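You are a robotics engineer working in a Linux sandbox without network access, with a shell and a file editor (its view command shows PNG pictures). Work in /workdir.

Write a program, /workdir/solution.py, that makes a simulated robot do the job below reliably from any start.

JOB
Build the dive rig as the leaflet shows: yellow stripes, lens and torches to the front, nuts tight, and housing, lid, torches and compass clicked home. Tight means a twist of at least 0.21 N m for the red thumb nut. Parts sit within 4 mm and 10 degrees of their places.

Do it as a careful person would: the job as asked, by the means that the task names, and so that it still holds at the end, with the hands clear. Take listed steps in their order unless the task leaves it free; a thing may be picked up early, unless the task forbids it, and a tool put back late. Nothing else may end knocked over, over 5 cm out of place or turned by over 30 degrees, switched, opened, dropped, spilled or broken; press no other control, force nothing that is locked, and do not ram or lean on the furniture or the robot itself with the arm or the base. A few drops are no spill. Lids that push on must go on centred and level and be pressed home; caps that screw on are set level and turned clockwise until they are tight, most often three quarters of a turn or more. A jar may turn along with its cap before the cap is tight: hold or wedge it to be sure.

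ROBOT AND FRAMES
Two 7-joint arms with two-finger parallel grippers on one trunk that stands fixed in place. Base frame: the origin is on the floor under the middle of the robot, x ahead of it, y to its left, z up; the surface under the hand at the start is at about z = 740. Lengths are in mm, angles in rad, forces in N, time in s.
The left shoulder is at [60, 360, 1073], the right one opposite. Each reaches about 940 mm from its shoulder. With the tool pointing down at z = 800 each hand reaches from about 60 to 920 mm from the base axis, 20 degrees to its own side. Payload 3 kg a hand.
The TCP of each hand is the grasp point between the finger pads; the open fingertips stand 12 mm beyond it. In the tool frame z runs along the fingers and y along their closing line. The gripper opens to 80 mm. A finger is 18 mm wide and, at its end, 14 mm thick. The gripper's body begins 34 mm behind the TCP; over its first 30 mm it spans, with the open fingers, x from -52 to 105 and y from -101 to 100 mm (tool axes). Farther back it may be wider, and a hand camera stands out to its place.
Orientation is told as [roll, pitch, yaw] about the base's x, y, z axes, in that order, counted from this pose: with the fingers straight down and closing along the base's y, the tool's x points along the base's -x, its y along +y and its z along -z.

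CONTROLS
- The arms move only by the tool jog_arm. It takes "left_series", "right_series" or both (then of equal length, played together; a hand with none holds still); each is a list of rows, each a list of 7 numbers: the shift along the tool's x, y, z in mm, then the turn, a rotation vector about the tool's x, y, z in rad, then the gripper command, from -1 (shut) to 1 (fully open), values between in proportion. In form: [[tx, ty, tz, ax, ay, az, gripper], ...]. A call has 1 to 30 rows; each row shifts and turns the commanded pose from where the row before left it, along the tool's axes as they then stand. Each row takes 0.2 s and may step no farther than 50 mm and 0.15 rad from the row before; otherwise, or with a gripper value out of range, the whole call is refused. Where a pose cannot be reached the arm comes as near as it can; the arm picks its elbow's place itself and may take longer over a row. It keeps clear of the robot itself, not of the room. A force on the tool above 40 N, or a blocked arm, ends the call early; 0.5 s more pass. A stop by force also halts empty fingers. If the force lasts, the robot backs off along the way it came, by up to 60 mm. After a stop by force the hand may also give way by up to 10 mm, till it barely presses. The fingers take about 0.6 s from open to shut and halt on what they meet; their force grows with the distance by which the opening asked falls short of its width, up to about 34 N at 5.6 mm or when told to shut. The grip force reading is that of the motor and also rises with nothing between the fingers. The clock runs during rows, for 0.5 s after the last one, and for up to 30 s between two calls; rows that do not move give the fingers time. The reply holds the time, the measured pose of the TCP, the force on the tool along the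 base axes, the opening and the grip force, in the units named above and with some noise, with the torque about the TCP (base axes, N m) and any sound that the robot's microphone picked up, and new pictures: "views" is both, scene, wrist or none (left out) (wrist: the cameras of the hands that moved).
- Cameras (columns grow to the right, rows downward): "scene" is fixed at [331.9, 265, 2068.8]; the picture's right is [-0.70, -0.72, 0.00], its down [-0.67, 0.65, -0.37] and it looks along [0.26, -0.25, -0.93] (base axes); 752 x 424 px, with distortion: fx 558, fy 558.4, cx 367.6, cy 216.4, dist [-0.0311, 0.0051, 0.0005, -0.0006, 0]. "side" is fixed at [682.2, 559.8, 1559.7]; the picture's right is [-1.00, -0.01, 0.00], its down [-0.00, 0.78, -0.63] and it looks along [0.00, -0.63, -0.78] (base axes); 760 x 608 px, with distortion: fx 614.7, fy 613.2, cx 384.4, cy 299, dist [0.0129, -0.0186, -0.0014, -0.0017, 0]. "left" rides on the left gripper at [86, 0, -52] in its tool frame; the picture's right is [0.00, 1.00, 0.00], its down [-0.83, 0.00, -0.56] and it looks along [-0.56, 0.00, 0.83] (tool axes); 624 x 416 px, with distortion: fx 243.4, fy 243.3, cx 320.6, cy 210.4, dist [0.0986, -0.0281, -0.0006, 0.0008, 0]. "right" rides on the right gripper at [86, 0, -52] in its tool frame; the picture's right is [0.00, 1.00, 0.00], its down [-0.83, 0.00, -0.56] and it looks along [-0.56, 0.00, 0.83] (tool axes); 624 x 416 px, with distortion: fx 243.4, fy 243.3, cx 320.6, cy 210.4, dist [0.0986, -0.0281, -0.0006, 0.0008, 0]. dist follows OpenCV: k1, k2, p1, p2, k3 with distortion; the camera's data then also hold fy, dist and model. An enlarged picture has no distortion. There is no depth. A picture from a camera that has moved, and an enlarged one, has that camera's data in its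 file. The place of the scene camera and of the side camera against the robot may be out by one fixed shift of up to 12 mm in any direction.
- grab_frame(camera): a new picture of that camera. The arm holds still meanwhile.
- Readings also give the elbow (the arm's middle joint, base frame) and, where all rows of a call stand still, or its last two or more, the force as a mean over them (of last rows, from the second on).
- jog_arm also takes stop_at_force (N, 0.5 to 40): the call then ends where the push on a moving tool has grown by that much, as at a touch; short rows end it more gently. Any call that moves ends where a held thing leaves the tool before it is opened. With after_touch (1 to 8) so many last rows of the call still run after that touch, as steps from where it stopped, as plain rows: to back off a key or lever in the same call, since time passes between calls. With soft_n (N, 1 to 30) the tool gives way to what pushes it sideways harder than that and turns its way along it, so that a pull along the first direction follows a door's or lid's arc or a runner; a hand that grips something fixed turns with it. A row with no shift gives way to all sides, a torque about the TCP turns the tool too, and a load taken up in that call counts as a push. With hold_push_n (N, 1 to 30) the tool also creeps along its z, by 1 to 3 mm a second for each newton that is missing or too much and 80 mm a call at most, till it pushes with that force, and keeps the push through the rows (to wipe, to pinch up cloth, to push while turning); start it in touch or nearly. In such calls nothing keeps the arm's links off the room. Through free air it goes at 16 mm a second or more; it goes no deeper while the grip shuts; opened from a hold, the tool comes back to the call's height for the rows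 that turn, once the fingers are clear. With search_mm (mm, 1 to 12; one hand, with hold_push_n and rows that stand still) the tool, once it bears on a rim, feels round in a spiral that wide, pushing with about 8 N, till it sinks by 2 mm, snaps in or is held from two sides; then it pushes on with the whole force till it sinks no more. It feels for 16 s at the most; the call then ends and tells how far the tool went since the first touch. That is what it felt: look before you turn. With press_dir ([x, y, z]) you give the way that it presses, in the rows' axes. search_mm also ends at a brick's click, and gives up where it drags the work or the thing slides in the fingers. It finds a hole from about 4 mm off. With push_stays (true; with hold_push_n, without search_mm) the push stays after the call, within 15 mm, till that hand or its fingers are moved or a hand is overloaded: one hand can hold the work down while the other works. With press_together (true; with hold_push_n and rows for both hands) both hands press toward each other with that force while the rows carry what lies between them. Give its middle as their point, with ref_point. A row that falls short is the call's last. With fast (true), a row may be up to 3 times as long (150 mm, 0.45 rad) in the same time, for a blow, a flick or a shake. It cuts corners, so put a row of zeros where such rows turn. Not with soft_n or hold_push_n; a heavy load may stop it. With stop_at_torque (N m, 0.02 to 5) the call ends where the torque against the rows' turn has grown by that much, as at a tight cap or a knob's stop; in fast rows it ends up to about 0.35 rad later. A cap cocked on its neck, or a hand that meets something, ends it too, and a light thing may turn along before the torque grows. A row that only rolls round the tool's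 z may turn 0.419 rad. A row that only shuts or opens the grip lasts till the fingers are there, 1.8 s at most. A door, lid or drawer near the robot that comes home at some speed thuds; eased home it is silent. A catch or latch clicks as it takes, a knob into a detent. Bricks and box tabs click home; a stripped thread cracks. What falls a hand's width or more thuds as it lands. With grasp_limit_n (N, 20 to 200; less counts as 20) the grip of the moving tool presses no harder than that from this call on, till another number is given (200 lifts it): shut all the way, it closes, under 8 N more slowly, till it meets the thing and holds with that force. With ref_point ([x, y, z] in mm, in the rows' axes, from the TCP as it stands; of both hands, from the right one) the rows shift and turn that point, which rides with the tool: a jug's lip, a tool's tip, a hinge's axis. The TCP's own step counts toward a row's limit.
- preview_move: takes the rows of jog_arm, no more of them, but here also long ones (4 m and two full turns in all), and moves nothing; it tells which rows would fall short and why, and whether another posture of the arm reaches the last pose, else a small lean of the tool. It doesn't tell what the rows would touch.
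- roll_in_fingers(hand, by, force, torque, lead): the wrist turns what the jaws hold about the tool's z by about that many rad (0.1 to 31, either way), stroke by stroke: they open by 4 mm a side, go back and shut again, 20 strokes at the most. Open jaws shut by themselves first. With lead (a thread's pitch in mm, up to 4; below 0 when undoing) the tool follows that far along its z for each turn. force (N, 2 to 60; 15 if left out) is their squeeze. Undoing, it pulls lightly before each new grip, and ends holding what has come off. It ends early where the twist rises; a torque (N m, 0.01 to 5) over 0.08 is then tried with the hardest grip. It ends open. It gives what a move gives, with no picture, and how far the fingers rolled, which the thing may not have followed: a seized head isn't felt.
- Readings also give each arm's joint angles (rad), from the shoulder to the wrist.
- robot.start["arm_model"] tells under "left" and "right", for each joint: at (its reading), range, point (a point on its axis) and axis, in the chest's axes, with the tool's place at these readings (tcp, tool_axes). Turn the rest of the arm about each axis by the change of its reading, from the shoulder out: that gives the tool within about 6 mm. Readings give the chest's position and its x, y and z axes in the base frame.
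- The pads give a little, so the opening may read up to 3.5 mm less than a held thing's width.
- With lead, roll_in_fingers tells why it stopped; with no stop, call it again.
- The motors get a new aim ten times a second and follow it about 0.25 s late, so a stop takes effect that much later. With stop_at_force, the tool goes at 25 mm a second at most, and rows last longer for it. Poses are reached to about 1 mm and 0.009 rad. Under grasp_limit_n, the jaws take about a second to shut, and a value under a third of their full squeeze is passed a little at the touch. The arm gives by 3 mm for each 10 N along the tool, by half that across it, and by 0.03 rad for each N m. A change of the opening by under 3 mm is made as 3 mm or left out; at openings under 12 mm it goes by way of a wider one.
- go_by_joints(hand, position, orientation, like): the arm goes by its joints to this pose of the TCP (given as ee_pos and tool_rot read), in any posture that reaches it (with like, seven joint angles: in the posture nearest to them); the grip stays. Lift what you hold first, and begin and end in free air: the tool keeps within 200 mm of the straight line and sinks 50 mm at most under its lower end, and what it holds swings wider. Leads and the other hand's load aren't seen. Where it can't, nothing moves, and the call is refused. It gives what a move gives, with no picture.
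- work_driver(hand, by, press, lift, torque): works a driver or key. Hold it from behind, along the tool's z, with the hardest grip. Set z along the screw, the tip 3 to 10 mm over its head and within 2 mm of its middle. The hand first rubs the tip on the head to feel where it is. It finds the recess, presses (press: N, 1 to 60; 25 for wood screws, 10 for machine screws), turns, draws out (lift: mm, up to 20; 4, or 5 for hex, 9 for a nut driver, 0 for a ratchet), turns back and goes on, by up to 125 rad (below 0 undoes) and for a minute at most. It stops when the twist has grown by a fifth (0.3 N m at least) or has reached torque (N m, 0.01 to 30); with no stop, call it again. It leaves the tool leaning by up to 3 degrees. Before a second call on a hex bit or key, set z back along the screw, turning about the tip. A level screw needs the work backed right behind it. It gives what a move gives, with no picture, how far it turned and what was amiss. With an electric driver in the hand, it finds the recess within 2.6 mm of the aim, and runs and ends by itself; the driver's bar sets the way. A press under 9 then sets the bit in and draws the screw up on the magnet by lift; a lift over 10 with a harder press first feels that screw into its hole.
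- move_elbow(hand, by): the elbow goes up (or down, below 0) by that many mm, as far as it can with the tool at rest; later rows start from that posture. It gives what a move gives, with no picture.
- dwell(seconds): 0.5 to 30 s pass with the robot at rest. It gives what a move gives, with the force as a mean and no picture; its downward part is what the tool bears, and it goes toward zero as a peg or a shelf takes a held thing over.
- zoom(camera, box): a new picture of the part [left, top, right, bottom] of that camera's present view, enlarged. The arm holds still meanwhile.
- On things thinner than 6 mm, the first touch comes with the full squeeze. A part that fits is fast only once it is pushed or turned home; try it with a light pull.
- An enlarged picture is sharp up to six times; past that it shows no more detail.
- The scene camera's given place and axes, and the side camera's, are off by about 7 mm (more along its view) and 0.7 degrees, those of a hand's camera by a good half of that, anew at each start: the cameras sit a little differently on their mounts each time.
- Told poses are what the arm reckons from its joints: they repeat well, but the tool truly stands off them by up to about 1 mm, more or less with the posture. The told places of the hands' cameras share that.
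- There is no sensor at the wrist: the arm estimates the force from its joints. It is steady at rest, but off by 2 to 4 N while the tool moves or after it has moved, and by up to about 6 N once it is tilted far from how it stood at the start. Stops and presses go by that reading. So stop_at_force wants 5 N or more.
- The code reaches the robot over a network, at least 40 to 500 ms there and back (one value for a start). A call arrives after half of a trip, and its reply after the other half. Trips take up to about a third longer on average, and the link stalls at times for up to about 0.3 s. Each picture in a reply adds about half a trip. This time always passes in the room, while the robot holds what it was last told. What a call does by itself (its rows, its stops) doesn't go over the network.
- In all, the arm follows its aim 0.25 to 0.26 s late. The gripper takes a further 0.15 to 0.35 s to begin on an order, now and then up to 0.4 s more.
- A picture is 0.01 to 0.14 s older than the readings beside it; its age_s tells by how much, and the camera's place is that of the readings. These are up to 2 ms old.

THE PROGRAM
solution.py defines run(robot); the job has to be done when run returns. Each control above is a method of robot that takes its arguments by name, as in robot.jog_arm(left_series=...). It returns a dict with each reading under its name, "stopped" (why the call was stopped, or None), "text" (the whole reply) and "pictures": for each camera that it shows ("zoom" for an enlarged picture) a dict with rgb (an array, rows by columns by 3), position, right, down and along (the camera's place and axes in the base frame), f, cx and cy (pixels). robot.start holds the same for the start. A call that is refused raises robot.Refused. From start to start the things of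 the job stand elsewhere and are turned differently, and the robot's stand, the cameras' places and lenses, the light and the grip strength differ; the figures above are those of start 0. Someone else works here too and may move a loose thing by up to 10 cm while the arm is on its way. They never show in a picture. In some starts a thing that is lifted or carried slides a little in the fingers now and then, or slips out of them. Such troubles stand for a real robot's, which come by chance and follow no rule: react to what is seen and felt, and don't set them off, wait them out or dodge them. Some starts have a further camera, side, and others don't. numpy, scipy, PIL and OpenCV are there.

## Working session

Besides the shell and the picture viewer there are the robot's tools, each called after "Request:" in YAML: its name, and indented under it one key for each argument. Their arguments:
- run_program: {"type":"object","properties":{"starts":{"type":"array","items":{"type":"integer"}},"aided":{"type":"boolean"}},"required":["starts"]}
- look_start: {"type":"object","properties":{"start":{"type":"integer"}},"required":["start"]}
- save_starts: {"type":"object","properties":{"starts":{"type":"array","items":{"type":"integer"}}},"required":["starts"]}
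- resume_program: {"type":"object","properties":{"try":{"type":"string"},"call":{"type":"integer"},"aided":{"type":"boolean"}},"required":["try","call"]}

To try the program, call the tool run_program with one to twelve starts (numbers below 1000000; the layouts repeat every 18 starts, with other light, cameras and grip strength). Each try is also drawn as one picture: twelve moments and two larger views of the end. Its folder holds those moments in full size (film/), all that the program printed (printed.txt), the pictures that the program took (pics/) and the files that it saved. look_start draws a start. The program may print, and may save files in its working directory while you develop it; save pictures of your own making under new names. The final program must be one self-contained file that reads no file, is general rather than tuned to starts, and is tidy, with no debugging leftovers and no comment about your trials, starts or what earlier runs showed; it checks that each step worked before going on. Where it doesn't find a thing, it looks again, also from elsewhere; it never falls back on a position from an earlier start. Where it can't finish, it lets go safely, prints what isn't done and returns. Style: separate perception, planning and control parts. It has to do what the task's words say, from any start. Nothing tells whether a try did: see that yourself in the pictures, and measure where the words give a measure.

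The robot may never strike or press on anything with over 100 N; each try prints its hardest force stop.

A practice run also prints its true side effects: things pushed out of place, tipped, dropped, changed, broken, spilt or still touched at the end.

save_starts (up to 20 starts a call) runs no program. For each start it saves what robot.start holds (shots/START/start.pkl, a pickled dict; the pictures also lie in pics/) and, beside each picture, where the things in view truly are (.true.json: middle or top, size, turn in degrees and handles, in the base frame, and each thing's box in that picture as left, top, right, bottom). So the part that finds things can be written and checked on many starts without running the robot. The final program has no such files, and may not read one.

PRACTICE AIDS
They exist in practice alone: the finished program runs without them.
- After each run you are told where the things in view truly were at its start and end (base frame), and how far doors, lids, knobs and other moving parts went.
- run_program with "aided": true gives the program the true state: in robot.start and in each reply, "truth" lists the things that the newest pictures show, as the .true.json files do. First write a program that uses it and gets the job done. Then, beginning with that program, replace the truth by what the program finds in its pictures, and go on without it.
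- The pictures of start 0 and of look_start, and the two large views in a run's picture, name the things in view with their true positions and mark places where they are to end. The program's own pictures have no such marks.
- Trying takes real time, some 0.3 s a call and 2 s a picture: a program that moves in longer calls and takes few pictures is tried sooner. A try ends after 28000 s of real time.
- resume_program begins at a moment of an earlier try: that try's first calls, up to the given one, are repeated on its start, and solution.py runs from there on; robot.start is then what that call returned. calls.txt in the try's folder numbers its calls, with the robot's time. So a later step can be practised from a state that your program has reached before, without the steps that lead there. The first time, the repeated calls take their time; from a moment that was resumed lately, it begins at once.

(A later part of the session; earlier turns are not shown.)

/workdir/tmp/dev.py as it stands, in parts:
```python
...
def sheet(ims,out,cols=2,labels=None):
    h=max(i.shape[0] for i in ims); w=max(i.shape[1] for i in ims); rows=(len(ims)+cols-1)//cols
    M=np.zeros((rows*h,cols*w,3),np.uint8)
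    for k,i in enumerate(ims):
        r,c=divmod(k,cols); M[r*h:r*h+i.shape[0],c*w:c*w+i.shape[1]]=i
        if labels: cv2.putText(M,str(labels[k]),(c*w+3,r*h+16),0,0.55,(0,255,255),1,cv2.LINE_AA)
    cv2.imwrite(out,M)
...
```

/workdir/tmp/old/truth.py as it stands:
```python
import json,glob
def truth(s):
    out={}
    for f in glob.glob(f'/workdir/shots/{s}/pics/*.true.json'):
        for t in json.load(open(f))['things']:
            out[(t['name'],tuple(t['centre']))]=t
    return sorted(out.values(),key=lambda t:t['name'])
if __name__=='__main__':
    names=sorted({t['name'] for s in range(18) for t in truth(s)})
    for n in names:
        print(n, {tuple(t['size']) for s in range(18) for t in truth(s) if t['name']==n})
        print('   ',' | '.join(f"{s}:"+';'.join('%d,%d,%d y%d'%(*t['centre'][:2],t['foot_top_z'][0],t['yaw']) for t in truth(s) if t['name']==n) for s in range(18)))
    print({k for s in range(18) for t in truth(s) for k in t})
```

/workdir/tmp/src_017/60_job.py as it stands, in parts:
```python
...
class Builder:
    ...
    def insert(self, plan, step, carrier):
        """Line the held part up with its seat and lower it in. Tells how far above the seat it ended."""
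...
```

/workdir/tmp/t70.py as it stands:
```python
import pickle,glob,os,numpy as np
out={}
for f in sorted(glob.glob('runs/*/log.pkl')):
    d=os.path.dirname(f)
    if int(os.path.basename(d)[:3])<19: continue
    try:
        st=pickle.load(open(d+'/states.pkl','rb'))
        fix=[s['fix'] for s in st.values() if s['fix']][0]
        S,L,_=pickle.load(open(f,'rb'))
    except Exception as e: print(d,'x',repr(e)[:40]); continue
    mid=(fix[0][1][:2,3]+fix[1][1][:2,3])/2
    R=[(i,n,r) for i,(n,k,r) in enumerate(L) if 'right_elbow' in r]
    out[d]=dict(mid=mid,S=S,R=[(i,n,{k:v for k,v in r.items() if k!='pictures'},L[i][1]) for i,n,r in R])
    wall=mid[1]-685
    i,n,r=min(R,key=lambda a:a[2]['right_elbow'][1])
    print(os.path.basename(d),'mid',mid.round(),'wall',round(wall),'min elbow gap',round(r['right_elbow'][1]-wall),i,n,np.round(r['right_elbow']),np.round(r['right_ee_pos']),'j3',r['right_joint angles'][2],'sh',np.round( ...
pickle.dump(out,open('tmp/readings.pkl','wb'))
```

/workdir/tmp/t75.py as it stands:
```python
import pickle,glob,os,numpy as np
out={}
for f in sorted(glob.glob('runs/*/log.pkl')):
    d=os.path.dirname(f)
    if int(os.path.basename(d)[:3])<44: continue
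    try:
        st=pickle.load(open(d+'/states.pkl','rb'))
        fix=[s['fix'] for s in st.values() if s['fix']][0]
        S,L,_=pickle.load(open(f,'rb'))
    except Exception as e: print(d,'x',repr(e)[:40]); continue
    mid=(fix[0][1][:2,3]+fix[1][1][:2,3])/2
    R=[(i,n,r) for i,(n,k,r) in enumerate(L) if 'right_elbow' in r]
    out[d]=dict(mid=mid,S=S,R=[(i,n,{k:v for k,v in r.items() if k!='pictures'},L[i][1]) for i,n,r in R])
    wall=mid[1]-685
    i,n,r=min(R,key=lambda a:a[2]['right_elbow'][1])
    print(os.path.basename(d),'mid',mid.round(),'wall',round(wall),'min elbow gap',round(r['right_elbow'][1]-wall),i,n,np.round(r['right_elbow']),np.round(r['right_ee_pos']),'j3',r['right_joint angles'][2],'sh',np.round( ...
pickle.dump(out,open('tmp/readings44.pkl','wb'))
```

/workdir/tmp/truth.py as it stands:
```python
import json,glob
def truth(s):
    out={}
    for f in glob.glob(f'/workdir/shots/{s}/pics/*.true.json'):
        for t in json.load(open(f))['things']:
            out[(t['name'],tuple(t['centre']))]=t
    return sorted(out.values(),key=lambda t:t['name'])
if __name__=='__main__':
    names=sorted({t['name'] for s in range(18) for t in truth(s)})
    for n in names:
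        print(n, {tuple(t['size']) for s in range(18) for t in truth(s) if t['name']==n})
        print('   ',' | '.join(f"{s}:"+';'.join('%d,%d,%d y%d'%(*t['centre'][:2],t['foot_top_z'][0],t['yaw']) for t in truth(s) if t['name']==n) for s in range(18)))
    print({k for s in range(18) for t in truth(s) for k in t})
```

Request:
run_program:
  starts: [84,92,93,95,96,97,98,99,102,103,104,105]

```text
start 84: the program ran to its end; ended at 1402 s after 685 calls; force stops 0; side effects: none; picture: runs/044_start84/film.png
truly, at the start (base frame, mm): blue rig base middle [715.0, 86.0, 805.0], turned -89.0 degrees; steel trim weight middle [603.0, 245.0, 746.0], turned 23.0 degrees; black hand grip middle [829.0, 449.0, 786.0], turned -90.0 degrees; steel trim weight middle [749.0, 345.0, 750.0], turned -23.0 degrees; black hand grip middle [821.0, 371.0, 786.0], turned -3.0 degrees; white rig camera middle [833.0, 316.0, 766.0], turned -174.0 degrees; orange slide filter middle [636.0, 332.0, 766.0], turned -90.0 degrees; blue top bar middle [723.0, -257.0, 771.0], turned 0.0 degrees; yellow float middle [741.0, -107.0, 766.0], turned -90.0 degrees; yellow float middle [741.0, -175.0, 766.0], turned -90.0 degrees; open-top rig housing middle [750.0, 444.0, 763.0], turned -90.0 degrees; teal housing lid middle [625.0, 445.0, 752.0], turned -90.0 degrees; red thumb nut middle [665.0, -101.0, 752.0], turned -75.0 degrees; red thumb nut middle [673.0, -175.0, 752.0], turned -90.0 degrees; black dive torch middle [819.0, -113.0, 779.0], turned -90.0 degrees; black dive torch middle [819.0, -181.0, 779.0], turned -90.0 degrees
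truly, at the end (base frame, mm): blue rig base middle [474.0, 1.0, 805.0], turned -91.0 degrees; steel trim weight middle [473.0, -91.0, 758.0], turned -52.0 degrees; black hand grip middle [472.0, -91.0, 806.0], turned 89.0 degrees; steel trim weight middle [475.0, 93.0, 758.0], turned -9.0 degrees; black hand grip middle [475.0, 93.0, 806.0], turned -3.0 degrees; white rig camera middle [478.0, 0.0, 778.0], turned -91.0 degrees; orange slide filter middle [454.0, 2.0, 785.0], turned -91.0 degrees; blue top bar middle [474.0, 1.0, 865.0], turned -91.0 degrees; yellow float middle [475.0, 47.0, 878.0], turned -45.0 degrees; yellow float middle [475.0, -45.0, 878.0], turned -91.0 degrees; open-top rig housing middle [473.0, 1.0, 771.0], turned -90.0 degrees; teal housing lid middle [478.0, 1.0, 798.0], turned -90.0 degrees; red thumb nut middle [473.0, -91.0, 864.0], turned 134.0 degrees; red thumb nut middle [474.0, 93.0, 864.0], turned -140.0 degrees; black dive torch middle [473.0, -133.0, 879.0], turned -90.0 degrees; black dive torch middle [476.0, 135.0, 879.0], turned -90.0 degrees
not done []
calls 685 t 1402.2 cpu 149

start 92: the program ran to its end; ended at 1142 s after 644 calls; force stops 0; side effects: none; picture: runs/044_start92/film.png
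truly, at the start (base frame, mm): blue rig base middle [643.0, -13.0, 805.0], turned -135.0 degrees; steel trim weight middle [773.0, 219.0, 750.0], turned -90.0 degrees; black hand grip middle [800.0, 334.0, 786.0], turned -51.0 degrees; steel trim weight middle [684.0, 205.0, 750.0], turned -67.0 degrees; black hand grip middle [681.0, 136.0, 782.0], turned -9.0 degrees; white rig camera middle [641.0, 344.0, 766.0], turned 92.0 degrees; orange slide filter middle [585.0, 223.0, 766.0], turned -90.0 degrees; blue top bar middle [653.0, -399.0, 768.0], turned -9.0 degrees; yellow float middle [691.0, -207.0, 766.0], turned -90.0 degrees; yellow float middle [691.0, -275.0, 766.0], turned -90.0 degrees; open-top rig housing middle [698.0, 335.0, 763.0], turned -90.0 degrees; teal housing lid middle [573.0, 335.0, 752.0], turned -90.0 degrees; red thumb nut middle [623.0, -207.0, 752.0], turned -90.0 degrees; red thumb nut middle [623.0, -275.0, 752.0], turned -90.0 degrees; black dive torch middle [769.0, -213.0, 779.0], turned -90.0 degrees; black dive torch middle [769.0, -281.0, 779.0], turned -90.0 degrees
truly, at the end (base frame, mm): blue rig base middle [418.0, 2.0, 805.0], turned -91.0 degrees; steel trim weight middle [416.0, -90.0, 758.0], turned -136.0 degrees; black hand grip middle [416.0, -91.0, 806.0], turned 129.0 degrees; steel trim weight middle [420.0, 93.0, 758.0], turned -143.0 degrees; black hand grip middle [420.0, 93.0, 806.0], turned -10.0 degrees; white rig camera middle [421.0, 2.0, 778.0], turned -91.0 degrees; orange slide filter middle [399.0, 1.0, 785.0], turned -91.0 degrees; blue top bar middle [418.0, 2.0, 865.0], turned -91.0 degrees; yellow float middle [420.0, 49.0, 878.0], turned -46.0 degrees; yellow float middle [418.0, -43.0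, 878.0], turned -91.0 degrees; open-top rig housing middle [417.0, 2.0, 771.0], turned -91.0 degrees; teal housing lid middle [422.0, 1.0, 798.0], turned -92.0 degrees; red thumb nut middle [416.0, -90.0, 864.0], turned -82.0 degrees; red thumb nut middle [420.0, 94.0, 864.0], turned -144.0 degrees; black dive torch middle [415.0, -132.0, 879.0], turned -91.0 degrees; black dive torch middle [421.0, 136.0, 879.0], turned -91.0 degrees
not done []
calls 644 t 1141.6 cpu 127

start 93: the program ran to its end; ended at 1168 s after 659 calls; force stops 0; side effects: none; picture: runs/044_start93/film.png
truly, at the start (base frame, mm): blue rig base middle [631.0, -19.0, 805.0], turned -4.0 degrees; steel trim weight middle [629.0, 190.0, 750.0], turned -115.0 degrees; black hand grip middle [608.0, 114.0, 782.0], turned 145.0 degrees; steel trim weight middle [775.0, 187.0, 750.0], turned -20.0 degrees; black hand grip middle [757.0, 268.0, 786.0], turned -156.0 degrees; white rig camera middle [626.0, 294.0, 766.0], turned -89.0 degrees; orange slide filter middle [577.0, 181.0, 766.0], turned -89.0 degrees; blue top bar middle [673.0, -407.0, 771.0], turned 0.0 degrees; yellow float middle [567.0, -178.0, 762.0], turned -144.0 degrees; yellow float middle [691.0, -325.0, 766.0], turned -90.0 degrees; open-top rig housing middle [689.0, 295.0, 763.0], turned -89.0 degrees; teal housing lid middle [564.0, 293.0, 752.0], turned -89.0 degrees; red thumb nut middle [623.0, -257.0, 752.0], turned -90.0 degrees; red thumb nut middle [637.0, -339.0, 752.0], turned 105.0 degrees; black dive torch middle [769.0, -263.0, 779.0], turned -90.0 degrees; black dive torch middle [769.0, -331.0, 779.0], turned -90.0 degrees
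truly, at the end (base frame, mm): blue rig base middle [412.0, 1.0, 805.0], turned -90.0 degrees; steel trim weight middle [412.0, 93.0, 758.0], turned 35.0 degrees; black hand grip middle [413.0, -91.0, 806.0], turned 144.0 degrees; steel trim weight middle [412.0, -90.0, 758.0], turned -6.0 degrees; black hand grip middle [412.0, 93.0, 806.0], turned -156.0 degrees; white rig camera middle [417.0, 0.0, 778.0], turned -92.0 degrees; orange slide filter middle [393.0, 1.0, 785.0], turned -90.0 degrees; blue top bar middle [413.0, 1.0, 865.0], turned -90.0 degrees; yellow float middle [413.0, -44.0, 878.0], turned -144.0 degrees; yellow float middle [413.0, 47.0, 878.0], turned -90.0 degrees; open-top rig housing middle [411.0, 1.0, 771.0], turned -90.0 degrees; teal housing lid middle [416.0, 1.0, 798.0], turned -90.0 degrees; red thumb nut middle [412.0, -91.0, 864.0], turned 140.0 degrees; red thumb nut middle [412.0, 93.0, 864.0], turned 54.0 degrees; black dive torch middle [413.0, 135.0, 879.0], turned -90.0 degrees; black dive torch middle [413.0, -133.0, 879.0], turned -90.0 degrees
not done []
calls 659 t 1168.3 cpu 103

start 95: the program ran to its end; ended at 1074 s after 648 calls; force stops 0; side effects: none; picture: runs/044_start95/film.png
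truly, at the start (base frame, mm): blue rig base middle [694.0, 55.0, 805.0], turned -20.0 degrees; steel trim weight middle [834.0, 271.0, 750.0], turned -90.0 degrees; black hand grip middle [760.0, 275.0, 786.0], turned -54.0 degrees; steel trim weight middle [841.0, 190.0, 746.0], turned 56.0 degrees; black hand grip middle [640.0, 174.0, 782.0], turned -70.0 degrees; white rig camera middle [696.0, 387.0, 766.0], turned -90.0 degrees; orange slide filter middle [646.0, 275.0, 766.0], turned -90.0 degrees; blue top bar middle [727.0, -313.0, 771.0], turned 3.0 degrees; yellow float middle [624.0, -72.0, 762.0], turned -63.0 degrees; yellow float middle [727.0, -190.0, 766.0], turned -110.0 degrees; open-top rig housing middle [759.0, 387.0, 763.0], turned -90.0 degrees; teal housing lid middle [634.0, 387.0, 752.0], turned -90.0 degrees; red thumb nut middle [670.0, -166.0, 752.0], turned -87.0 degrees; red thumb nut middle [673.0, -234.0, 752.0], turned -87.0 degrees; black dive torch middle [816.0, -165.0, 779.0], turned -87.0 degrees; black dive torch middle [819.0, -233.0, 779.0], turned -87.0 degrees
truly, at the end (base frame, mm): blue rig base middle [482.0, 0.0, 805.0], turned -90.0 degrees; steel trim weight middle [484.0, -92.0, 758.0], turned 62.0 degrees; black hand grip middle [483.0, -92.0, 806.0], turned 126.0 degrees; steel trim weight middle [482.0, 93.0, 758.0], turned 132.0 degrees; black hand grip middle [482.0, 92.0, 806.0], turned -70.0 degrees; white rig camera middle [487.0, 1.0, 778.0], turned -88.0 degrees; orange slide filter middle [464.0, 0.0, 785.0], turned -89.0 degrees; blue top bar middle [483.0, 1.0, 865.0], turned -90.0 degrees; yellow float middle [482.0, 47.0, 878.0], turned 117.0 degrees; yellow float middle [484.0, -45.0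, 878.0], turned -110.0 degrees; open-top rig housing middle [482.0, 0.0, 771.0], turned -89.0 degrees; teal housing lid middle [486.0, 0.0, 798.0], turned -89.0 degrees; red thumb nut middle [483.0, -92.0, 864.0], turned -78.0 degrees; red thumb nut middle [482.0, 92.0, 864.0], turned -142.0 degrees; black dive torch middle [484.0, -133.0, 879.0], turned -90.0 degrees; black dive torch middle [482.0, 135.0, 879.0], turned -90.0 degrees
not done []
calls 648 t 1074.2 cpu 111

start 96: the program ran to its end; ended at 1293 s after 658 calls; force stops 0; side effects: none; picture: runs/044_start96/film.png
truly, at the start (base frame, mm): blue rig base middle [717.0, -74.0, 805.0], turned -93.0 degrees; steel trim weight middle [603.0, 93.0, 746.0], turned -44.0 degrees; black hand grip middle [836.0, 270.0, 786.0], turned -33.0 degrees; steel trim weight middle [752.0, 205.0, 750.0], turned 133.0 degrees; black hand grip middle [820.0, 68.0, 782.0], turned 120.0 degrees; white rig camera middle [694.0, 295.0, 766.0], turned -91.0 degrees; orange slide filter middle [643.0, 184.0, 766.0], turned -91.0 degrees; blue top bar middle [723.0, -407.0, 771.0], turned 0.0 degrees; yellow float middle [813.0, -188.0, 762.0], turned -26.0 degrees; yellow float middle [744.0, -301.0, 766.0], turned -154.0 degrees; open-top rig housing middle [757.0, 295.0, 763.0], turned -91.0 degrees; teal housing lid middle [632.0, 296.0, 752.0], turned -91.0 degrees; red thumb nut middle [684.0, -243.0, 752.0], turned 17.0 degrees; red thumb nut middle [673.0, -325.0, 752.0], turned -90.0 degrees; black dive torch middle [819.0, -263.0, 779.0], turned -90.0 degrees; black dive torch middle [819.0, -331.0, 779.0], turned -90.0 degrees
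truly, at the end (base frame, mm): blue rig base middle [480.0, 2.0, 805.0], turned -91.0 degrees; steel trim weight middle [481.0, 94.0, 758.0], turned 72.0 degrees; black hand grip middle [482.0, 94.0, 806.0], turned 146.0 degrees; steel trim weight middle [478.0, -90.0, 758.0], turned 133.0 degrees; black hand grip middle [479.0, -90.0, 806.0], turned -61.0 degrees; white rig camera middle [484.0, 2.0, 778.0], turned -91.0 degrees; orange slide filter middle [460.0, 2.0, 785.0], turned -91.0 degrees; blue top bar middle [480.0, 3.0, 865.0], turned -91.0 degrees; yellow float middle [480.0, -43.0, 878.0], turned 34.0 degrees; yellow float middle [481.0, 49.0, 878.0], turned -155.0 degrees; open-top rig housing middle [479.0, 2.0, 771.0], turned -91.0 degrees; teal housing lid middle [484.0, 2.0, 798.0], turned 89.0 degrees; red thumb nut middle [479.0, -90.0, 864.0], turned -62.0 degrees; red thumb nut middle [481.0, 94.0, 864.0], turned -86.0 degrees; black dive torch middle [479.0, -131.0, 879.0], turned -91.0 degrees; black dive torch middle [482.0, 137.0, 879.0], turned -91.0 degrees
not done []
calls 658 t 1292.8 cpu 116

start 97: the program ran to its end; ended at 1233 s after 698 calls; force stops 0; side effects: none; picture: runs/044_start97/film.png
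truly, at the start (base frame, mm): blue rig base middle [670.0, 39.0, 805.0], turned 23.0 degrees; steel trim weight middle [772.0, 219.0, 750.0], turned -92.0 degrees; black hand grip middle [781.0, 341.0, 786.0], turned -92.0 degrees; steel trim weight middle [706.0, 221.0, 750.0], turned -92.0 degrees; black hand grip middle [634.0, 248.0, 786.0], turned 133.0 degrees; white rig camera middle [639.0, 340.0, 766.0], turned -92.0 degrees; orange slide filter middle [585.0, 230.0, 766.0], turned -92.0 degrees; blue top bar middle [673.0, -357.0, 771.0], turned 0.0 degrees; yellow float middle [685.0, -220.0, 766.0], turned 19.0 degrees; yellow float middle [565.0, -135.0, 762.0], turned -30.0 degrees; open-top rig housing middle [720.0, 316.0, 763.0], turned -89.0 degrees; teal housing lid middle [577.0, 342.0, 752.0], turned -92.0 degrees; red thumb nut middle [623.0, -207.0, 752.0], turned -90.0 degrees; red thumb nut middle [623.0, -275.0, 752.0], turned -90.0 degrees; black dive torch middle [769.0, -213.0, 779.0], turned -90.0 degrees; black dive torch middle [769.0, -281.0, 779.0], turned -90.0 degrees
truly, at the end (base frame, mm): blue rig base middle [422.0, 1.0, 805.0], turned -90.0 degrees; steel trim weight middle [422.0, -90.0, 758.0], turned -47.0 degrees; black hand grip middle [423.0, 94.0, 806.0], turned -92.0 degrees; steel trim weight middle [423.0, 94.0, 758.0], turned -176.0 degrees; black hand grip middle [422.0, -91.0, 806.0], turned 134.0 degrees; white rig camera middle [426.0, 1.0, 778.0], turned -92.0 degrees; orange slide filter middle [403.0, 2.0, 785.0], turned -90.0 degrees; blue top bar middle [423.0, 2.0, 865.0], turned -90.0 degrees; yellow float middle [424.0, 48.0, 878.0], turned 19.0 degrees; yellow float middle [422.0, -44.0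, 878.0], turned -15.0 degrees; open-top rig housing middle [422.0, 1.0, 771.0], turned -90.0 degrees; teal housing lid middle [426.0, 1.0, 798.0], turned -90.0 degrees; red thumb nut middle [422.0, -91.0, 864.0], turned -22.0 degrees; red thumb nut middle [423.0, 93.0, 864.0], turned -112.0 degrees; black dive torch middle [423.0, 136.0, 879.0], turned -90.0 degrees; black dive torch middle [423.0, -132.0, 879.0], turned -90.0 degrees
not done []
calls 698 t 1233.2 cpu 122

start 98: the program ran to its end; ended at 1071 s after 635 calls; force stops 0; side effects: none; picture: runs/044_start98/film.png
truly, at the start (base frame, mm): blue rig base middle [640.0, -54.0, 805.0], turned -172.0 degrees; steel trim weight middle [756.0, 108.0, 750.0], turned -40.0 degrees; black hand grip middle [777.0, 241.0, 786.0], turned -90.0 degrees; steel trim weight middle [644.0, 117.0, 750.0], turned -65.0 degrees; black hand grip middle [605.0, 39.0, 782.0], turned -76.0 degrees; white rig camera middle [635.0, 235.0, 766.0], turned -90.0 degrees; orange slide filter middle [585.0, 123.0, 766.0], turned -90.0 degrees; blue top bar middle [705.0, -495.0, 769.0], turned 175.0 degrees; yellow float middle [704.0, -343.0, 766.0], turned 49.0 degrees; yellow float middle [771.0, -226.0, 762.0], turned 110.0 degrees; open-top rig housing middle [698.0, 235.0, 763.0], turned -90.0 degrees; teal housing lid middle [573.0, 235.0, 752.0], turned -90.0 degrees; red thumb nut middle [623.0, -307.0, 752.0], turned -90.0 degrees; red thumb nut middle [637.0, -378.0, 752.0], turned 164.0 degrees; black dive torch middle [769.0, -313.0, 779.0], turned -90.0 degrees; black dive torch middle [769.0, -381.0, 779.0], turned -90.0 degrees
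truly, at the end (base frame, mm): blue rig base middle [421.0, 1.0, 805.0], turned -90.0 degrees; steel trim weight middle [421.0, 93.0, 758.0], turned 66.0 degrees; black hand grip middle [421.0, -91.0, 806.0], turned -90.0 degrees; steel trim weight middle [421.0, -91.0, 758.0], turned 71.0 degrees; black hand grip middle [421.0, 93.0, 806.0], turned -74.0 degrees; white rig camera middle [424.0, 1.0, 778.0], turned -92.0 degrees; orange slide filter middle [401.0, 1.0, 785.0], turned -90.0 degrees; blue top bar middle [421.0, 1.0, 865.0], turned -90.0 degrees; yellow float middle [421.0, 47.0, 878.0], turned 48.0 degrees; yellow float middle [421.0, -45.0, 878.0], turned 65.0 degrees; open-top rig housing middle [420.0, 1.0, 771.0], turned -90.0 degrees; teal housing lid middle [425.0, 1.0, 798.0], turned -90.0 degrees; red thumb nut middle [420.0, -91.0, 864.0], turned 143.0 degrees; red thumb nut middle [421.0, 93.0, 864.0], turned 174.0 degrees; black dive torch middle [422.0, 135.0, 879.0], turned -90.0 degrees; black dive torch middle [421.0, -133.0, 879.0], turned -90.0 degrees
not done []
calls 635 t 1071.3 cpu 128

start 99: the program ran to its end; ended at 1099 s after 636 calls; force stops 0; side effects: none; picture: runs/044_start99/film.png
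truly, at the start (base frame, mm): blue rig base middle [620.0, -4.0, 805.0], turned -16.0 degrees; steel trim weight middle [561.0, 147.0, 746.0], turned 176.0 degrees; black hand grip middle [641.0, 251.0, 786.0], turned 58.0 degrees; steel trim weight middle [703.0, 241.0, 750.0], turned -91.0 degrees; black hand grip middle [738.0, 134.0, 782.0], turned -120.0 degrees; white rig camera middle [789.0, 222.0, 766.0], turned 88.0 degrees; orange slide filter middle [585.0, 223.0, 766.0], turned -90.0 degrees; blue top bar middle [715.0, -358.0, 771.0], turned -176.0 degrees; yellow float middle [604.0, -129.0, 762.0], turned -160.0 degrees; yellow float middle [699.0, -255.0, 766.0], turned -135.0 degrees; open-top rig housing middle [698.0, 335.0, 763.0], turned -90.0 degrees; teal housing lid middle [573.0, 335.0, 752.0], turned -90.0 degrees; red thumb nut middle [623.0, -207.0, 752.0], turned -90.0 degrees; red thumb nut middle [623.0, -275.0, 752.0], turned -90.0 degrees; black dive torch middle [769.0, -213.0, 779.0], turned -90.0 degrees; black dive torch middle [769.0, -281.0, 779.0], turned -90.0 degrees
truly, at the end (base frame, mm): blue rig base middle [417.0, 1.0, 805.0], turned -90.0 degrees; steel trim weight middle [418.0, 94.0, 758.0], turned -94.0 degrees; black hand grip middle [417.0, -91.0, 806.0], turned 58.0 degrees; steel trim weight middle [417.0, -91.0, 758.0], turned 134.0 degrees; black hand grip middle [419.0, 93.0, 806.0], turned -120.0 degrees; white rig camera middle [421.0, 2.0, 778.0], turned -90.0 degrees; orange slide filter middle [398.0, 0.0, 785.0], turned -90.0 degrees; blue top bar middle [418.0, 1.0, 865.0], turned -90.0 degrees; yellow float middle [417.0, -45.0, 878.0], turned -160.0 degrees; yellow float middle [418.0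, 47.0, 878.0], turned -137.0 degrees; open-top rig housing middle [417.0, 1.0, 771.0], turned -90.0 degrees; teal housing lid middle [421.0, 1.0, 798.0], turned -90.0 degrees; red thumb nut middle [417.0, -91.0, 864.0], turned -160.0 degrees; red thumb nut middle [418.0, 93.0, 864.0], turned -84.0 degrees; black dive torch middle [417.0, -133.0, 879.0], turned -91.0 degrees; black dive torch middle [419.0, 135.0, 879.0], turned -90.0 degrees
not done []
calls 636 t 1099.1 cpu 106

start 102: the program ran to its end; ended at 1449 s after 689 calls; force stops 0; side effects: none; picture: runs/044_start102/film.png
truly, at the start (base frame, mm): blue rig base middle [715.0, 86.0, 805.0], turned -89.0 degrees; steel trim weight middle [603.0, 245.0, 746.0], turned 23.0 degrees; black hand grip middle [829.0, 449.0, 786.0], turned -90.0 degrees; steel trim weight middle [749.0, 345.0, 750.0], turned -23.0 degrees; black hand grip middle [821.0, 371.0, 786.0], turned -3.0 degrees; white rig camera middle [833.0, 316.0, 766.0], turned -174.0 degrees; orange slide filter middle [636.0, 332.0, 766.0], turned -90.0 degrees; blue top bar middle [723.0, -257.0, 771.0], turned 0.0 degrees; yellow float middle [741.0, -107.0, 766.0], turned -90.0 degrees; yellow float middle [741.0, -175.0, 766.0], turned -90.0 degrees; open-top rig housing middle [750.0, 444.0, 763.0], turned -90.0 degrees; teal housing lid middle [625.0, 445.0, 752.0], turned -90.0 degrees; red thumb nut middle [665.0, -101.0, 752.0], turned -75.0 degrees; red thumb nut middle [673.0, -175.0, 752.0], turned -90.0 degrees; black dive torch middle [819.0, -113.0, 779.0], turned -90.0 degrees; black dive torch middle [819.0, -181.0, 779.0], turned -90.0 degrees
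truly, at the end (base frame, mm): blue rig base middle [471.0, 1.0, 805.0], turned -90.0 degrees; steel trim weight middle [471.0, -91.0, 758.0], turned -165.0 degrees; black hand grip middle [471.0, -92.0, 806.0], turned 89.0 degrees; steel trim weight middle [471.0, 92.0, 758.0], turned -8.0 degrees; black hand grip middle [470.0, 92.0, 806.0], turned -2.0 degrees; white rig camera middle [474.0, 2.0, 778.0], turned -89.0 degrees; orange slide filter middle [451.0, 0.0, 785.0], turned -90.0 degrees; blue top bar middle [471.0, 1.0, 865.0], turned -90.0 degrees; yellow float middle [471.0, 47.0, 878.0], turned -45.0 degrees; yellow float middle [472.0, -45.0, 878.0], turned -90.0 degrees; open-top rig housing middle [470.0, 1.0, 771.0], turned -90.0 degrees; teal housing lid middle [475.0, 1.0, 798.0], turned -90.0 degrees; red thumb nut middle [471.0, -91.0, 864.0], turned 127.0 degrees; red thumb nut middle [471.0, 93.0, 864.0], turned -141.0 degrees; black dive torch middle [472.0, -133.0, 879.0], turned -89.0 degrees; black dive torch middle [471.0, 135.0, 879.0], turned -90.0 degrees
Trying again: the left arm did not get through (stopped in row 8 (left hand): the held thing left the tool; the commanded pose is now the measured one).
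Trying again: the left arm did not get through (stopped in row 10 (left hand): the held thing left the tool; the commanded pose is now the measured one).
not done []
calls 689 t 1448.3 cpu 166

start 103: the program ran to its end; ended at 162 s after 151 calls; force stops 0; side effects: none; picture: runs/044_start103/film.png
truly, at the start (base frame, mm): blue rig base middle [685.0, 10.0, 805.0], turned -1.0 degrees; steel trim weight middle [830.0, 362.0, 750.0], turned 44.0 degrees; black hand grip middle [686.0, 300.0, 786.0], turned 95.0 degrees; steel trim weight middle [648.0, 176.0, 746.0], turned 123.0 degrees; black hand grip middle [717.0, 241.0, 786.0], turned 121.0 degrees; white rig camera middle [685.0, 385.0, 766.0], turned -90.0 degrees; orange slide filter middle [635.0, 273.0, 766.0], turned -90.0 degrees; blue top bar middle [723.0, -307.0, 771.0], turned 0.0 degrees; yellow float middle [843.0, -79.0, 762.0], turned 82.0 degrees; yellow float middle [735.0, -145.0, 766.0], turned 55.0 degrees; open-top rig housing middle [748.0, 385.0, 763.0], turned -90.0 degrees; teal housing lid middle [623.0, 385.0, 752.0], turned -90.0 degrees; red thumb nut middle [673.0, -157.0, 752.0], turned -90.0 degrees; red thumb nut middle [673.0, -225.0, 752.0], turned -90.0 degrees; black dive torch middle [819.0, -163.0, 779.0], turned -90.0 degrees; black dive torch middle [819.0, -231.0, 779.0], turned -90.0 degrees
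truly, at the end (base frame, mm): blue rig base middle [685.0, 10.0, 805.0], turned -1.0 degrees; steel trim weight middle [830.0, 362.0, 750.0], turned 44.0 degrees; black hand grip middle [686.0, 300.0, 786.0], turned 95.0 degrees; steel trim weight middle [648.0, 176.0, 746.0], turned 123.0 degrees; black hand grip middle [717.0, 241.0, 786.0], turned 121.0 degrees; white rig camera middle [685.0, 385.0, 766.0], turned -90.0 degrees; orange slide filter middle [635.0, 273.0, 766.0], turned -90.0 degrees; blue top bar middle [723.0, -307.0, 771.0], turned 0.0 degrees; yellow float middle [843.0, -79.0, 762.0], turned 82.0 degrees; yellow float middle [735.0, -145.0, 766.0], turned 55.0 degrees; open-top rig housing middle [748.0, 385.0, 763.0], turned -90.0 degrees; teal housing lid middle [623.0, 385.0, 752.0], turned -90.0 degrees; red thumb nut middle [673.0, -157.0, 752.0], turned -90.0 degrees; red thumb nut middle [673.0, -225.0, 752.0], turned -90.0 degrees; black dive torch middle [819.0, -163.0, 779.0], turned -90.0 degrees; black dive torch middle [819.0, -231.0, 779.0], turned -90.0 degrees
Trying again: the left camera does not show the fingers.
Trying again: the left camera does not show the fingers.
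Trying again: the left camera does not show the fingers.
Trying again: the left camera does not show the fingers.
Trying again: the left camera does not show the fingers.
Trying again: the left camera does not show the fingers.
Trying again: the left camera does not show the fingers.
Trying again: the left camera does not show the fingers.
GAVE UP the left camera does not show the fingers
not done ['base', 'housing', 'camera', 'lid', 'filter', 'weight', 'weight', 'grip', 'grip', 'bar', 'nut', 'nut', 'compass', 'float', 'float', 'torch', 'torch']
calls 151 t 161.6 cpu 4

start 104: the program ran to its end; ended at 1189 s after 706 calls; force stops 0; side effects: none; picture: runs/044_start104/film.png
truly, at the start (base frame, mm): blue rig base middle [675.0, -34.0, 805.0], turned -93.0 degrees; steel trim weight middle [773.0, 169.0, 750.0], turned -90.0 degrees; black hand grip middle [777.0, 291.0, 786.0], turned -90.0 degrees; steel trim weight middle [702.0, 149.0, 750.0], turned 153.0 degrees; black hand grip middle [635.0, 239.0, 786.0], turned -5.0 degrees; white rig camera middle [755.0, 73.0, 762.0], turned -88.0 degrees; orange slide filter middle [585.0, 173.0, 766.0], turned -90.0 degrees; blue top bar middle [669.0, -451.0, 769.0], turned -178.0 degrees; yellow float middle [782.0, -192.0, 762.0], turned 68.0 degrees; yellow float middle [707.0, -366.0, 766.0], turned -3.0 degrees; open-top rig housing middle [698.0, 285.0, 763.0], turned -90.0 degrees; teal housing lid middle [587.0, 297.0, 752.0], turned 12.0 degrees; red thumb nut middle [623.0, -264.0, 752.0], turned -88.0 degrees; red thumb nut middle [625.0, -332.0, 752.0], turned -88.0 degrees; black dive torch middle [769.0, -266.0, 779.0], turned -88.0 degrees; black dive torch middle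 [771.0, -334.0, 779.0], turned -88.0 degrees
truly, at the end (base frame, mm): blue rig base middle [420.0, 3.0, 805.0], turned -90.0 degrees; steel trim weight middle [420.0, -89.0, 758.0], turned -136.0 degrees; black hand grip middle [420.0, -89.0, 806.0], turned 90.0 degrees; steel trim weight middle [420.0, 95.0, 758.0], turned 78.0 degrees; black hand grip middle [421.0, 95.0, 806.0], turned -6.0 degrees; white rig camera middle [424.0, 2.0, 778.0], turned -89.0 degrees; orange slide filter middle [401.0, 3.0, 785.0], turned -90.0 degrees; blue top bar middle [421.0, 3.0, 865.0], turned -90.0 degrees; yellow float middle [421.0, -44.0, 878.0], turned 64.0 degrees; yellow float middle [421.0, 48.0, 878.0], turned -19.0 degrees; open-top rig housing middle [420.0, 3.0, 771.0], turned -90.0 degrees; teal housing lid middle [424.0, 3.0, 798.0], turned 90.0 degrees; red thumb nut middle [420.0, -89.0, 864.0], turned 147.0 degrees; red thumb nut middle [420.0, 95.0, 864.0], turned -83.0 degrees; black dive torch middle [420.0, -131.0, 879.0], turned -90.0 degrees; black dive torch middle [421.0, 137.0, 879.0], turned -90.0 degrees
not done []
calls 706 t 1188.6 cpu 149

start 105: the program ran to its end; ended at 1179 s after 723 calls; force stops 0; side effects: none; picture: runs/044_start105/film.png
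truly, at the start (base frame, mm): blue rig base middle [636.0, 36.0, 805.0], turned -132.0 degrees; steel trim weight middle [786.0, 120.0, 746.0], turned 11.0 degrees; black hand grip middle [795.0, 239.0, 786.0], turned -98.0 degrees; steel trim weight middle [674.0, 230.0, 750.0], turned 140.0 degrees; black hand grip middle [744.0, 196.0, 786.0], turned -2.0 degrees; white rig camera middle [635.0, 335.0, 766.0], turned -90.0 degrees; orange slide filter middle [585.0, 223.0, 766.0], turned -90.0 degrees; blue top bar middle [703.0, -362.0, 771.0], turned 8.0 degrees; yellow float middle [677.0, -138.0, 762.0], turned -179.0 degrees; yellow float middle [782.0, -119.0, 762.0], turned 166.0 degrees; open-top rig housing middle [698.0, 335.0, 763.0], turned -90.0 degrees; teal housing lid middle [573.0, 335.0, 752.0], turned -90.0 degrees; red thumb nut middle [623.0, -207.0, 752.0], turned -90.0 degrees; red thumb nut middle [623.0, -275.0, 752.0], turned -90.0 degrees; black dive torch middle [769.0, -213.0, 779.0], turned -90.0 degrees; black dive torch middle [769.0, -281.0, 779.0], turned -90.0 degrees
truly, at the end (base frame, mm): blue rig base middle [418.0, 3.0, 805.0], turned -93.0 degrees; steel trim weight middle [414.0, -89.0, 758.0], turned 32.0 degrees; black hand grip middle [413.0, -89.0, 806.0], turned -100.0 degrees; steel trim weight middle [422.0, 96.0, 758.0], turned 122.0 degrees; black hand grip middle [423.0, 95.0, 806.0], turned -5.0 degrees; white rig camera middle [421.0, 3.0, 778.0], turned -92.0 degrees; orange slide filter middle [398.0, 5.0, 785.0], turned -92.0 degrees; blue top bar middle [418.0, 4.0, 865.0], turned -93.0 degrees; yellow float middle [420.0, 50.0, 878.0], turned 177.0 degrees; yellow float middle [415.0, -42.0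, 878.0], turned 134.0 degrees; open-top rig housing middle [417.0, 3.0, 771.0], turned -92.0 degrees; teal housing lid middle [422.0, 3.0, 798.0], turned -92.0 degrees; red thumb nut middle [413.0, -89.0, 864.0], turned -153.0 degrees; red thumb nut middle [422.0, 95.0, 864.0], turned -89.0 degrees; black dive torch middle [411.0, -130.0, 879.0], turned -93.0 degrees; black dive torch middle [425.0, 137.0, 879.0], turned -93.0 degrees
not done []
calls 723 t 1178.5 cpu 101
```

```bash
cd /workdir; for d in runs/044*; do echo "== $d"; cut -c1-170 $d/printed.txt; done
```

```text
== runs/044_start102
Trying again: the left arm did not get through (stopped in row 8 (left hand): the held thing left the tool; the commanded pose is now the measured one).
Trying again: the left arm did not get through (stopped in row 10 (left hand): the held thing left the tool; the commanded pose is now the measured one).
not done []
calls 689 t 1448.3 cpu 166
== runs/044_start103
Trying again: the left camera does not show the fingers.
Trying again: the left camera does not show the fingers.
Trying again: the left camera does not show the fingers.
Trying again: the left camera does not show the fingers.
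Trying again: the left camera does not show the fingers.
Trying again: the left camera does not show the fingers.
Trying again: the left camera does not show the fingers.
Trying again: the left camera does not show the fingers.
GAVE UP the left camera does not show the fingers
not done ['base', 'housing', 'camera', 'lid', 'filter', 'weight', 'weight', 'grip', 'grip', 'bar', 'nut', 'nut', 'compass', 'float', 'float', 'torch', 'torch']
calls 151 t 161.6 cpu 4
== runs/044_start104
not done []
calls 706 t 1188.6 cpu 149
== runs/044_start105
not done []
calls 723 t 1178.5 cpu 101
== runs/044_start84
not done []
calls 685 t 1402.2 cpu 149
== runs/044_start92
not done []
calls 644 t 1141.6 cpu 127
== runs/044_start93
not done []
calls 659 t 1168.3 cpu 103
== runs/044_start95
not done []
calls 648 t 1074.2 cpu 111
== runs/044_start96
not done []
calls 658 t 1292.8 cpu 116
== runs/044_start97
not done []
calls 698 t 1233.2 cpu 122
== runs/044_start98
not done []
calls 635 t 1071.3 cpu 128
== runs/044_start99
not done []
calls 636 t 1099.1 cpu 106
```

```bash
cd /workdir; grep -n "def camera_mount" -A45 src/*.py | cut -d- -f3- ; head -30 runs/044_start103/trace.txt | cut -c1-200; ls runs/044_start103/pics | grep png | head -16 | tr '\n' ' '; python3 - <<'E'
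import cv2,glob,sys
sys.path.insert(0,'tmp')
from dev import sheet
a=sorted(glob.glob('runs/044_start103/pics/*.png')); a=[f for f in a if '/000_' not in f]
b=sorted(glob.glob('runs/044_start104/pics/*.png')); b=[f for f in b if '/000_' not in f]
sheet([cv2.imread(f) for f in a[:4]+b[:2]],'tmp/c103.png',2,[f[9:] for f in a[:4]+b[:2]])
E
```

```text
src/31_fit.py:135:def camera_mount(shots):
    """A hand camera's pose on its tool, from (view, opening) shots of the fingers."""
    wires = [(view, finger_wire(opening)) for view, opening in shots]
    result = fit(lambda x: [(view, wire, inv(CAMERA_MOUNT @ twist(x)), []) for view, wire in wires],
                 [3, 3, 6, 0.008, 0.008, 0.008])
    TRACE("mount", result.x.round(3), result.edges)
    return CAMERA_MOUNT @ twist(result.x) if result.edges > 0.5 else None
[1] by joints right [ 420. -400. 1060.] [ -43.2 -375.  1383. ] [ 420. -400. 1060.] False
[9] mount [-0.86  -2.901  0.065  0.009 -0.002 -0.011] 0.25
[18] mount [-0.705 -3.26   0.151  0.005 -0.003 -0.012] 0.26
[20] TROUBLE the left camera does not show the fingers
[20] ===== T20 t=20.4 cpu 1
[27] mount [-1.056 -3.006  0.249  0.007 -0.001 -0.013] 0.26
[36] mount [-0.735 -3.117  0.058  0.007 -0.003 -0.012] 0.26
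[38] TROUBLE the left camera does not show the fingers
[38] ===== T38 t=39.5 cpu 1
[45] mount [-0.87  -2.873  0.048  0.009 -0.002 -0.011] 0.26
[54] mount [-0.846 -3.143  0.108  0.006 -0.002 -0.011] 0.26
[56] TROUBLE the left camera does not show the fingers
[56] ===== T56 t=58.7 cpu 2
[63] mount [-0.757 -2.815 -0.024  0.01  -0.003 -0.011] 0.27
[72] mount [-0.831 -3.332  0.184  0.004 -0.002 -0.012] 0.26
[74] TROUBLE the left camera does not show the fingers
[74] ===== T74 t=77.4 cpu 2
[81] mount [-0.839 -2.883 -0.221  0.011 -0.002 -0.011] 0.26
[90] mount [-0.782 -3.04   0.242  0.007 -0.003 -0.012] 0.26
[92] TROUBLE the left camera does not show the fingers
[92] ===== T92 t=96.2 cpu 3
[99] mount [-0.943 -2.962  0.141  0.008 -0.001 -0.012] 0.25
[108] mount [-0.785 -3.087  0.16   0.007 -0.003 -0.012] 0.27
[110] TROUBLE the left camera does not show the fingers
[110] ===== T110 t=115.4 cpu 3
[117] mount [-1.018 -2.977  0.151  0.007 -0.001 -0.013] 0.26
[126] mount [-0.822 -3.01   0.059  0.008 -0.002 -0.011] 0.27
[128] TROUBLE the left camera does not show the fingers
[128] ===== T128 t=133.9 cpu 4
[135] mount [-1.05  -3.155  0.008  0.006 -0.001 -0.013] 0.24
000_left.png 000_right.png 000_scene.png 000_side.png 006_zoom.png 008_zoom.png 011_left.png 012_left.png 013_zoom.png 017_zoom.png 019_zoom.png 021_left.png 022_left.png 023_zoom.png 027_zoom.png 030_zoom.png 
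```

View /workdir/tmp/c103.png

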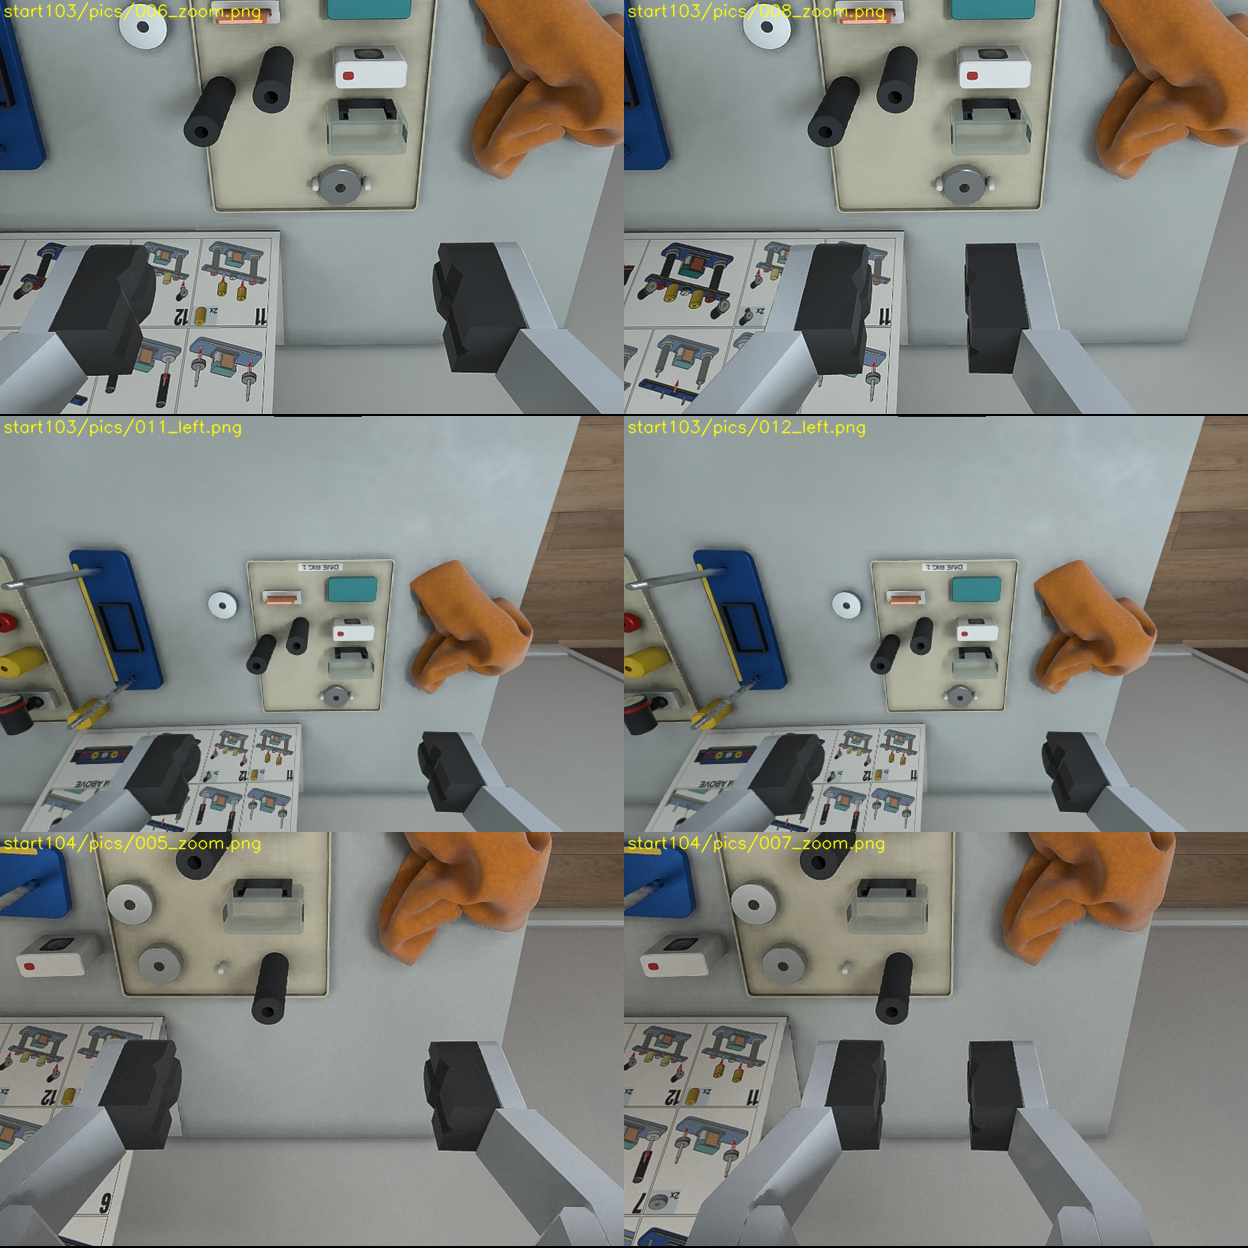

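```bash
cd /workdir && sed -e 's/<19: continue/<44: continue/' -e "s#tmp/readings.pkl#tmp/readings44.pkl#" tmp/t70.py > tmp/t75.py && python3 tmp/t75.py; grep -c "by joints" runs/044*/trace.txt; grep -h "leant\|blocked" runs/044*/trace.txt | head
```

```text
044_start102 mid [721. 102.] wall -583 min elbow gap 133 686 jog_arm [  63. -449. 1387.] [ 449. -248.  996.] j3 -0.695 sh [  60. -360.    0.] 
runs/044_start103 x IndexError('list index out of range')
044_start104 mid [671. -50.] wall -735 min elbow gap 331 278 jog_arm [ 325. -404. 1258.] [ 668. -450.  766.] j3 -0.033 sh [  60. -360.    0.] 
044_start105 mid [670.  -1.] wall -686 min elbow gap 273 720 jog_arm [  44. -413. 1395.] [ 412. -208.  980.] j3 -0.349 sh [  60. -360.    0.] 
044_start84 mid [723. 102.] wall -583 min elbow gap 209 27 jog_arm [ -14. -374. 1391.] [ 443. -364. 1062.] j3 -0.087 sh [  60. -360.    0.] 
044_start92 mid [672.  -1.] wall -686 min elbow gap 296 267 jog_arm [ 325. -390. 1262.] [ 654. -399.  765.] j3 0.0 sh [  60. -360.    0.] 
044_start93 mid [666. -45.] wall -730 min elbow gap 331 588 jog_arm [ 326. -399. 1259.] [ 769. -265.  931.] j3 0.599 sh [  60. -360.    0.] 
044_start95 mid [727.  48.] wall -637 min elbow gap 263 27 jog_arm [ -12. -374. 1391.] [ 444. -364. 1062.] j3 -0.089 sh [  60. -360.    0.] 
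044_start96 mid [725. -47.] wall -732 min elbow gap 311 655 jog_arm [  26. -421. 1392.] [ 445. -285. 1013.] j3 -0.398 sh [  60. -360.    0.] 
044_start97 mid [672.  -0.] wall -685 min elbow gap 305 0 jog_arm [ -32. -380. 1386.] [ 431. -361. 1063.] j3 -0.112 sh [  60. -360.    0.] 
044_start98 mid [ 670. -101.] wall -786 min elbow gap 362 258 jog_arm [ 340. -424. 1229.] [ 704. -494.  765.] j3 -0.047 sh [  60. -360.    0.] 
044_start99 mid [670.  -1.] wall -686 min elbow gap 306 633 jog_arm [ -29. -380. 1387.] [ 418. -324. 1027.] j3 -0.063 sh [  60. -360.    0.] 
runs/044_start102/trace.txt:5
runs/044_start103/trace.txt:2
runs/044_start104/trace.txt:4
runs/044_start105/trace.txt:4
runs/044_start84/trace.txt:3
runs/044_start92/trace.txt:3
runs/044_start93/trace.txt:4
runs/044_start95/trace.txt:3
runs/044_start96/trace.txt:4
runs/044_start97/trace.txt:5
runs/044_start98/trace.txt:4
runs/044_start99/trace.txt:4
```

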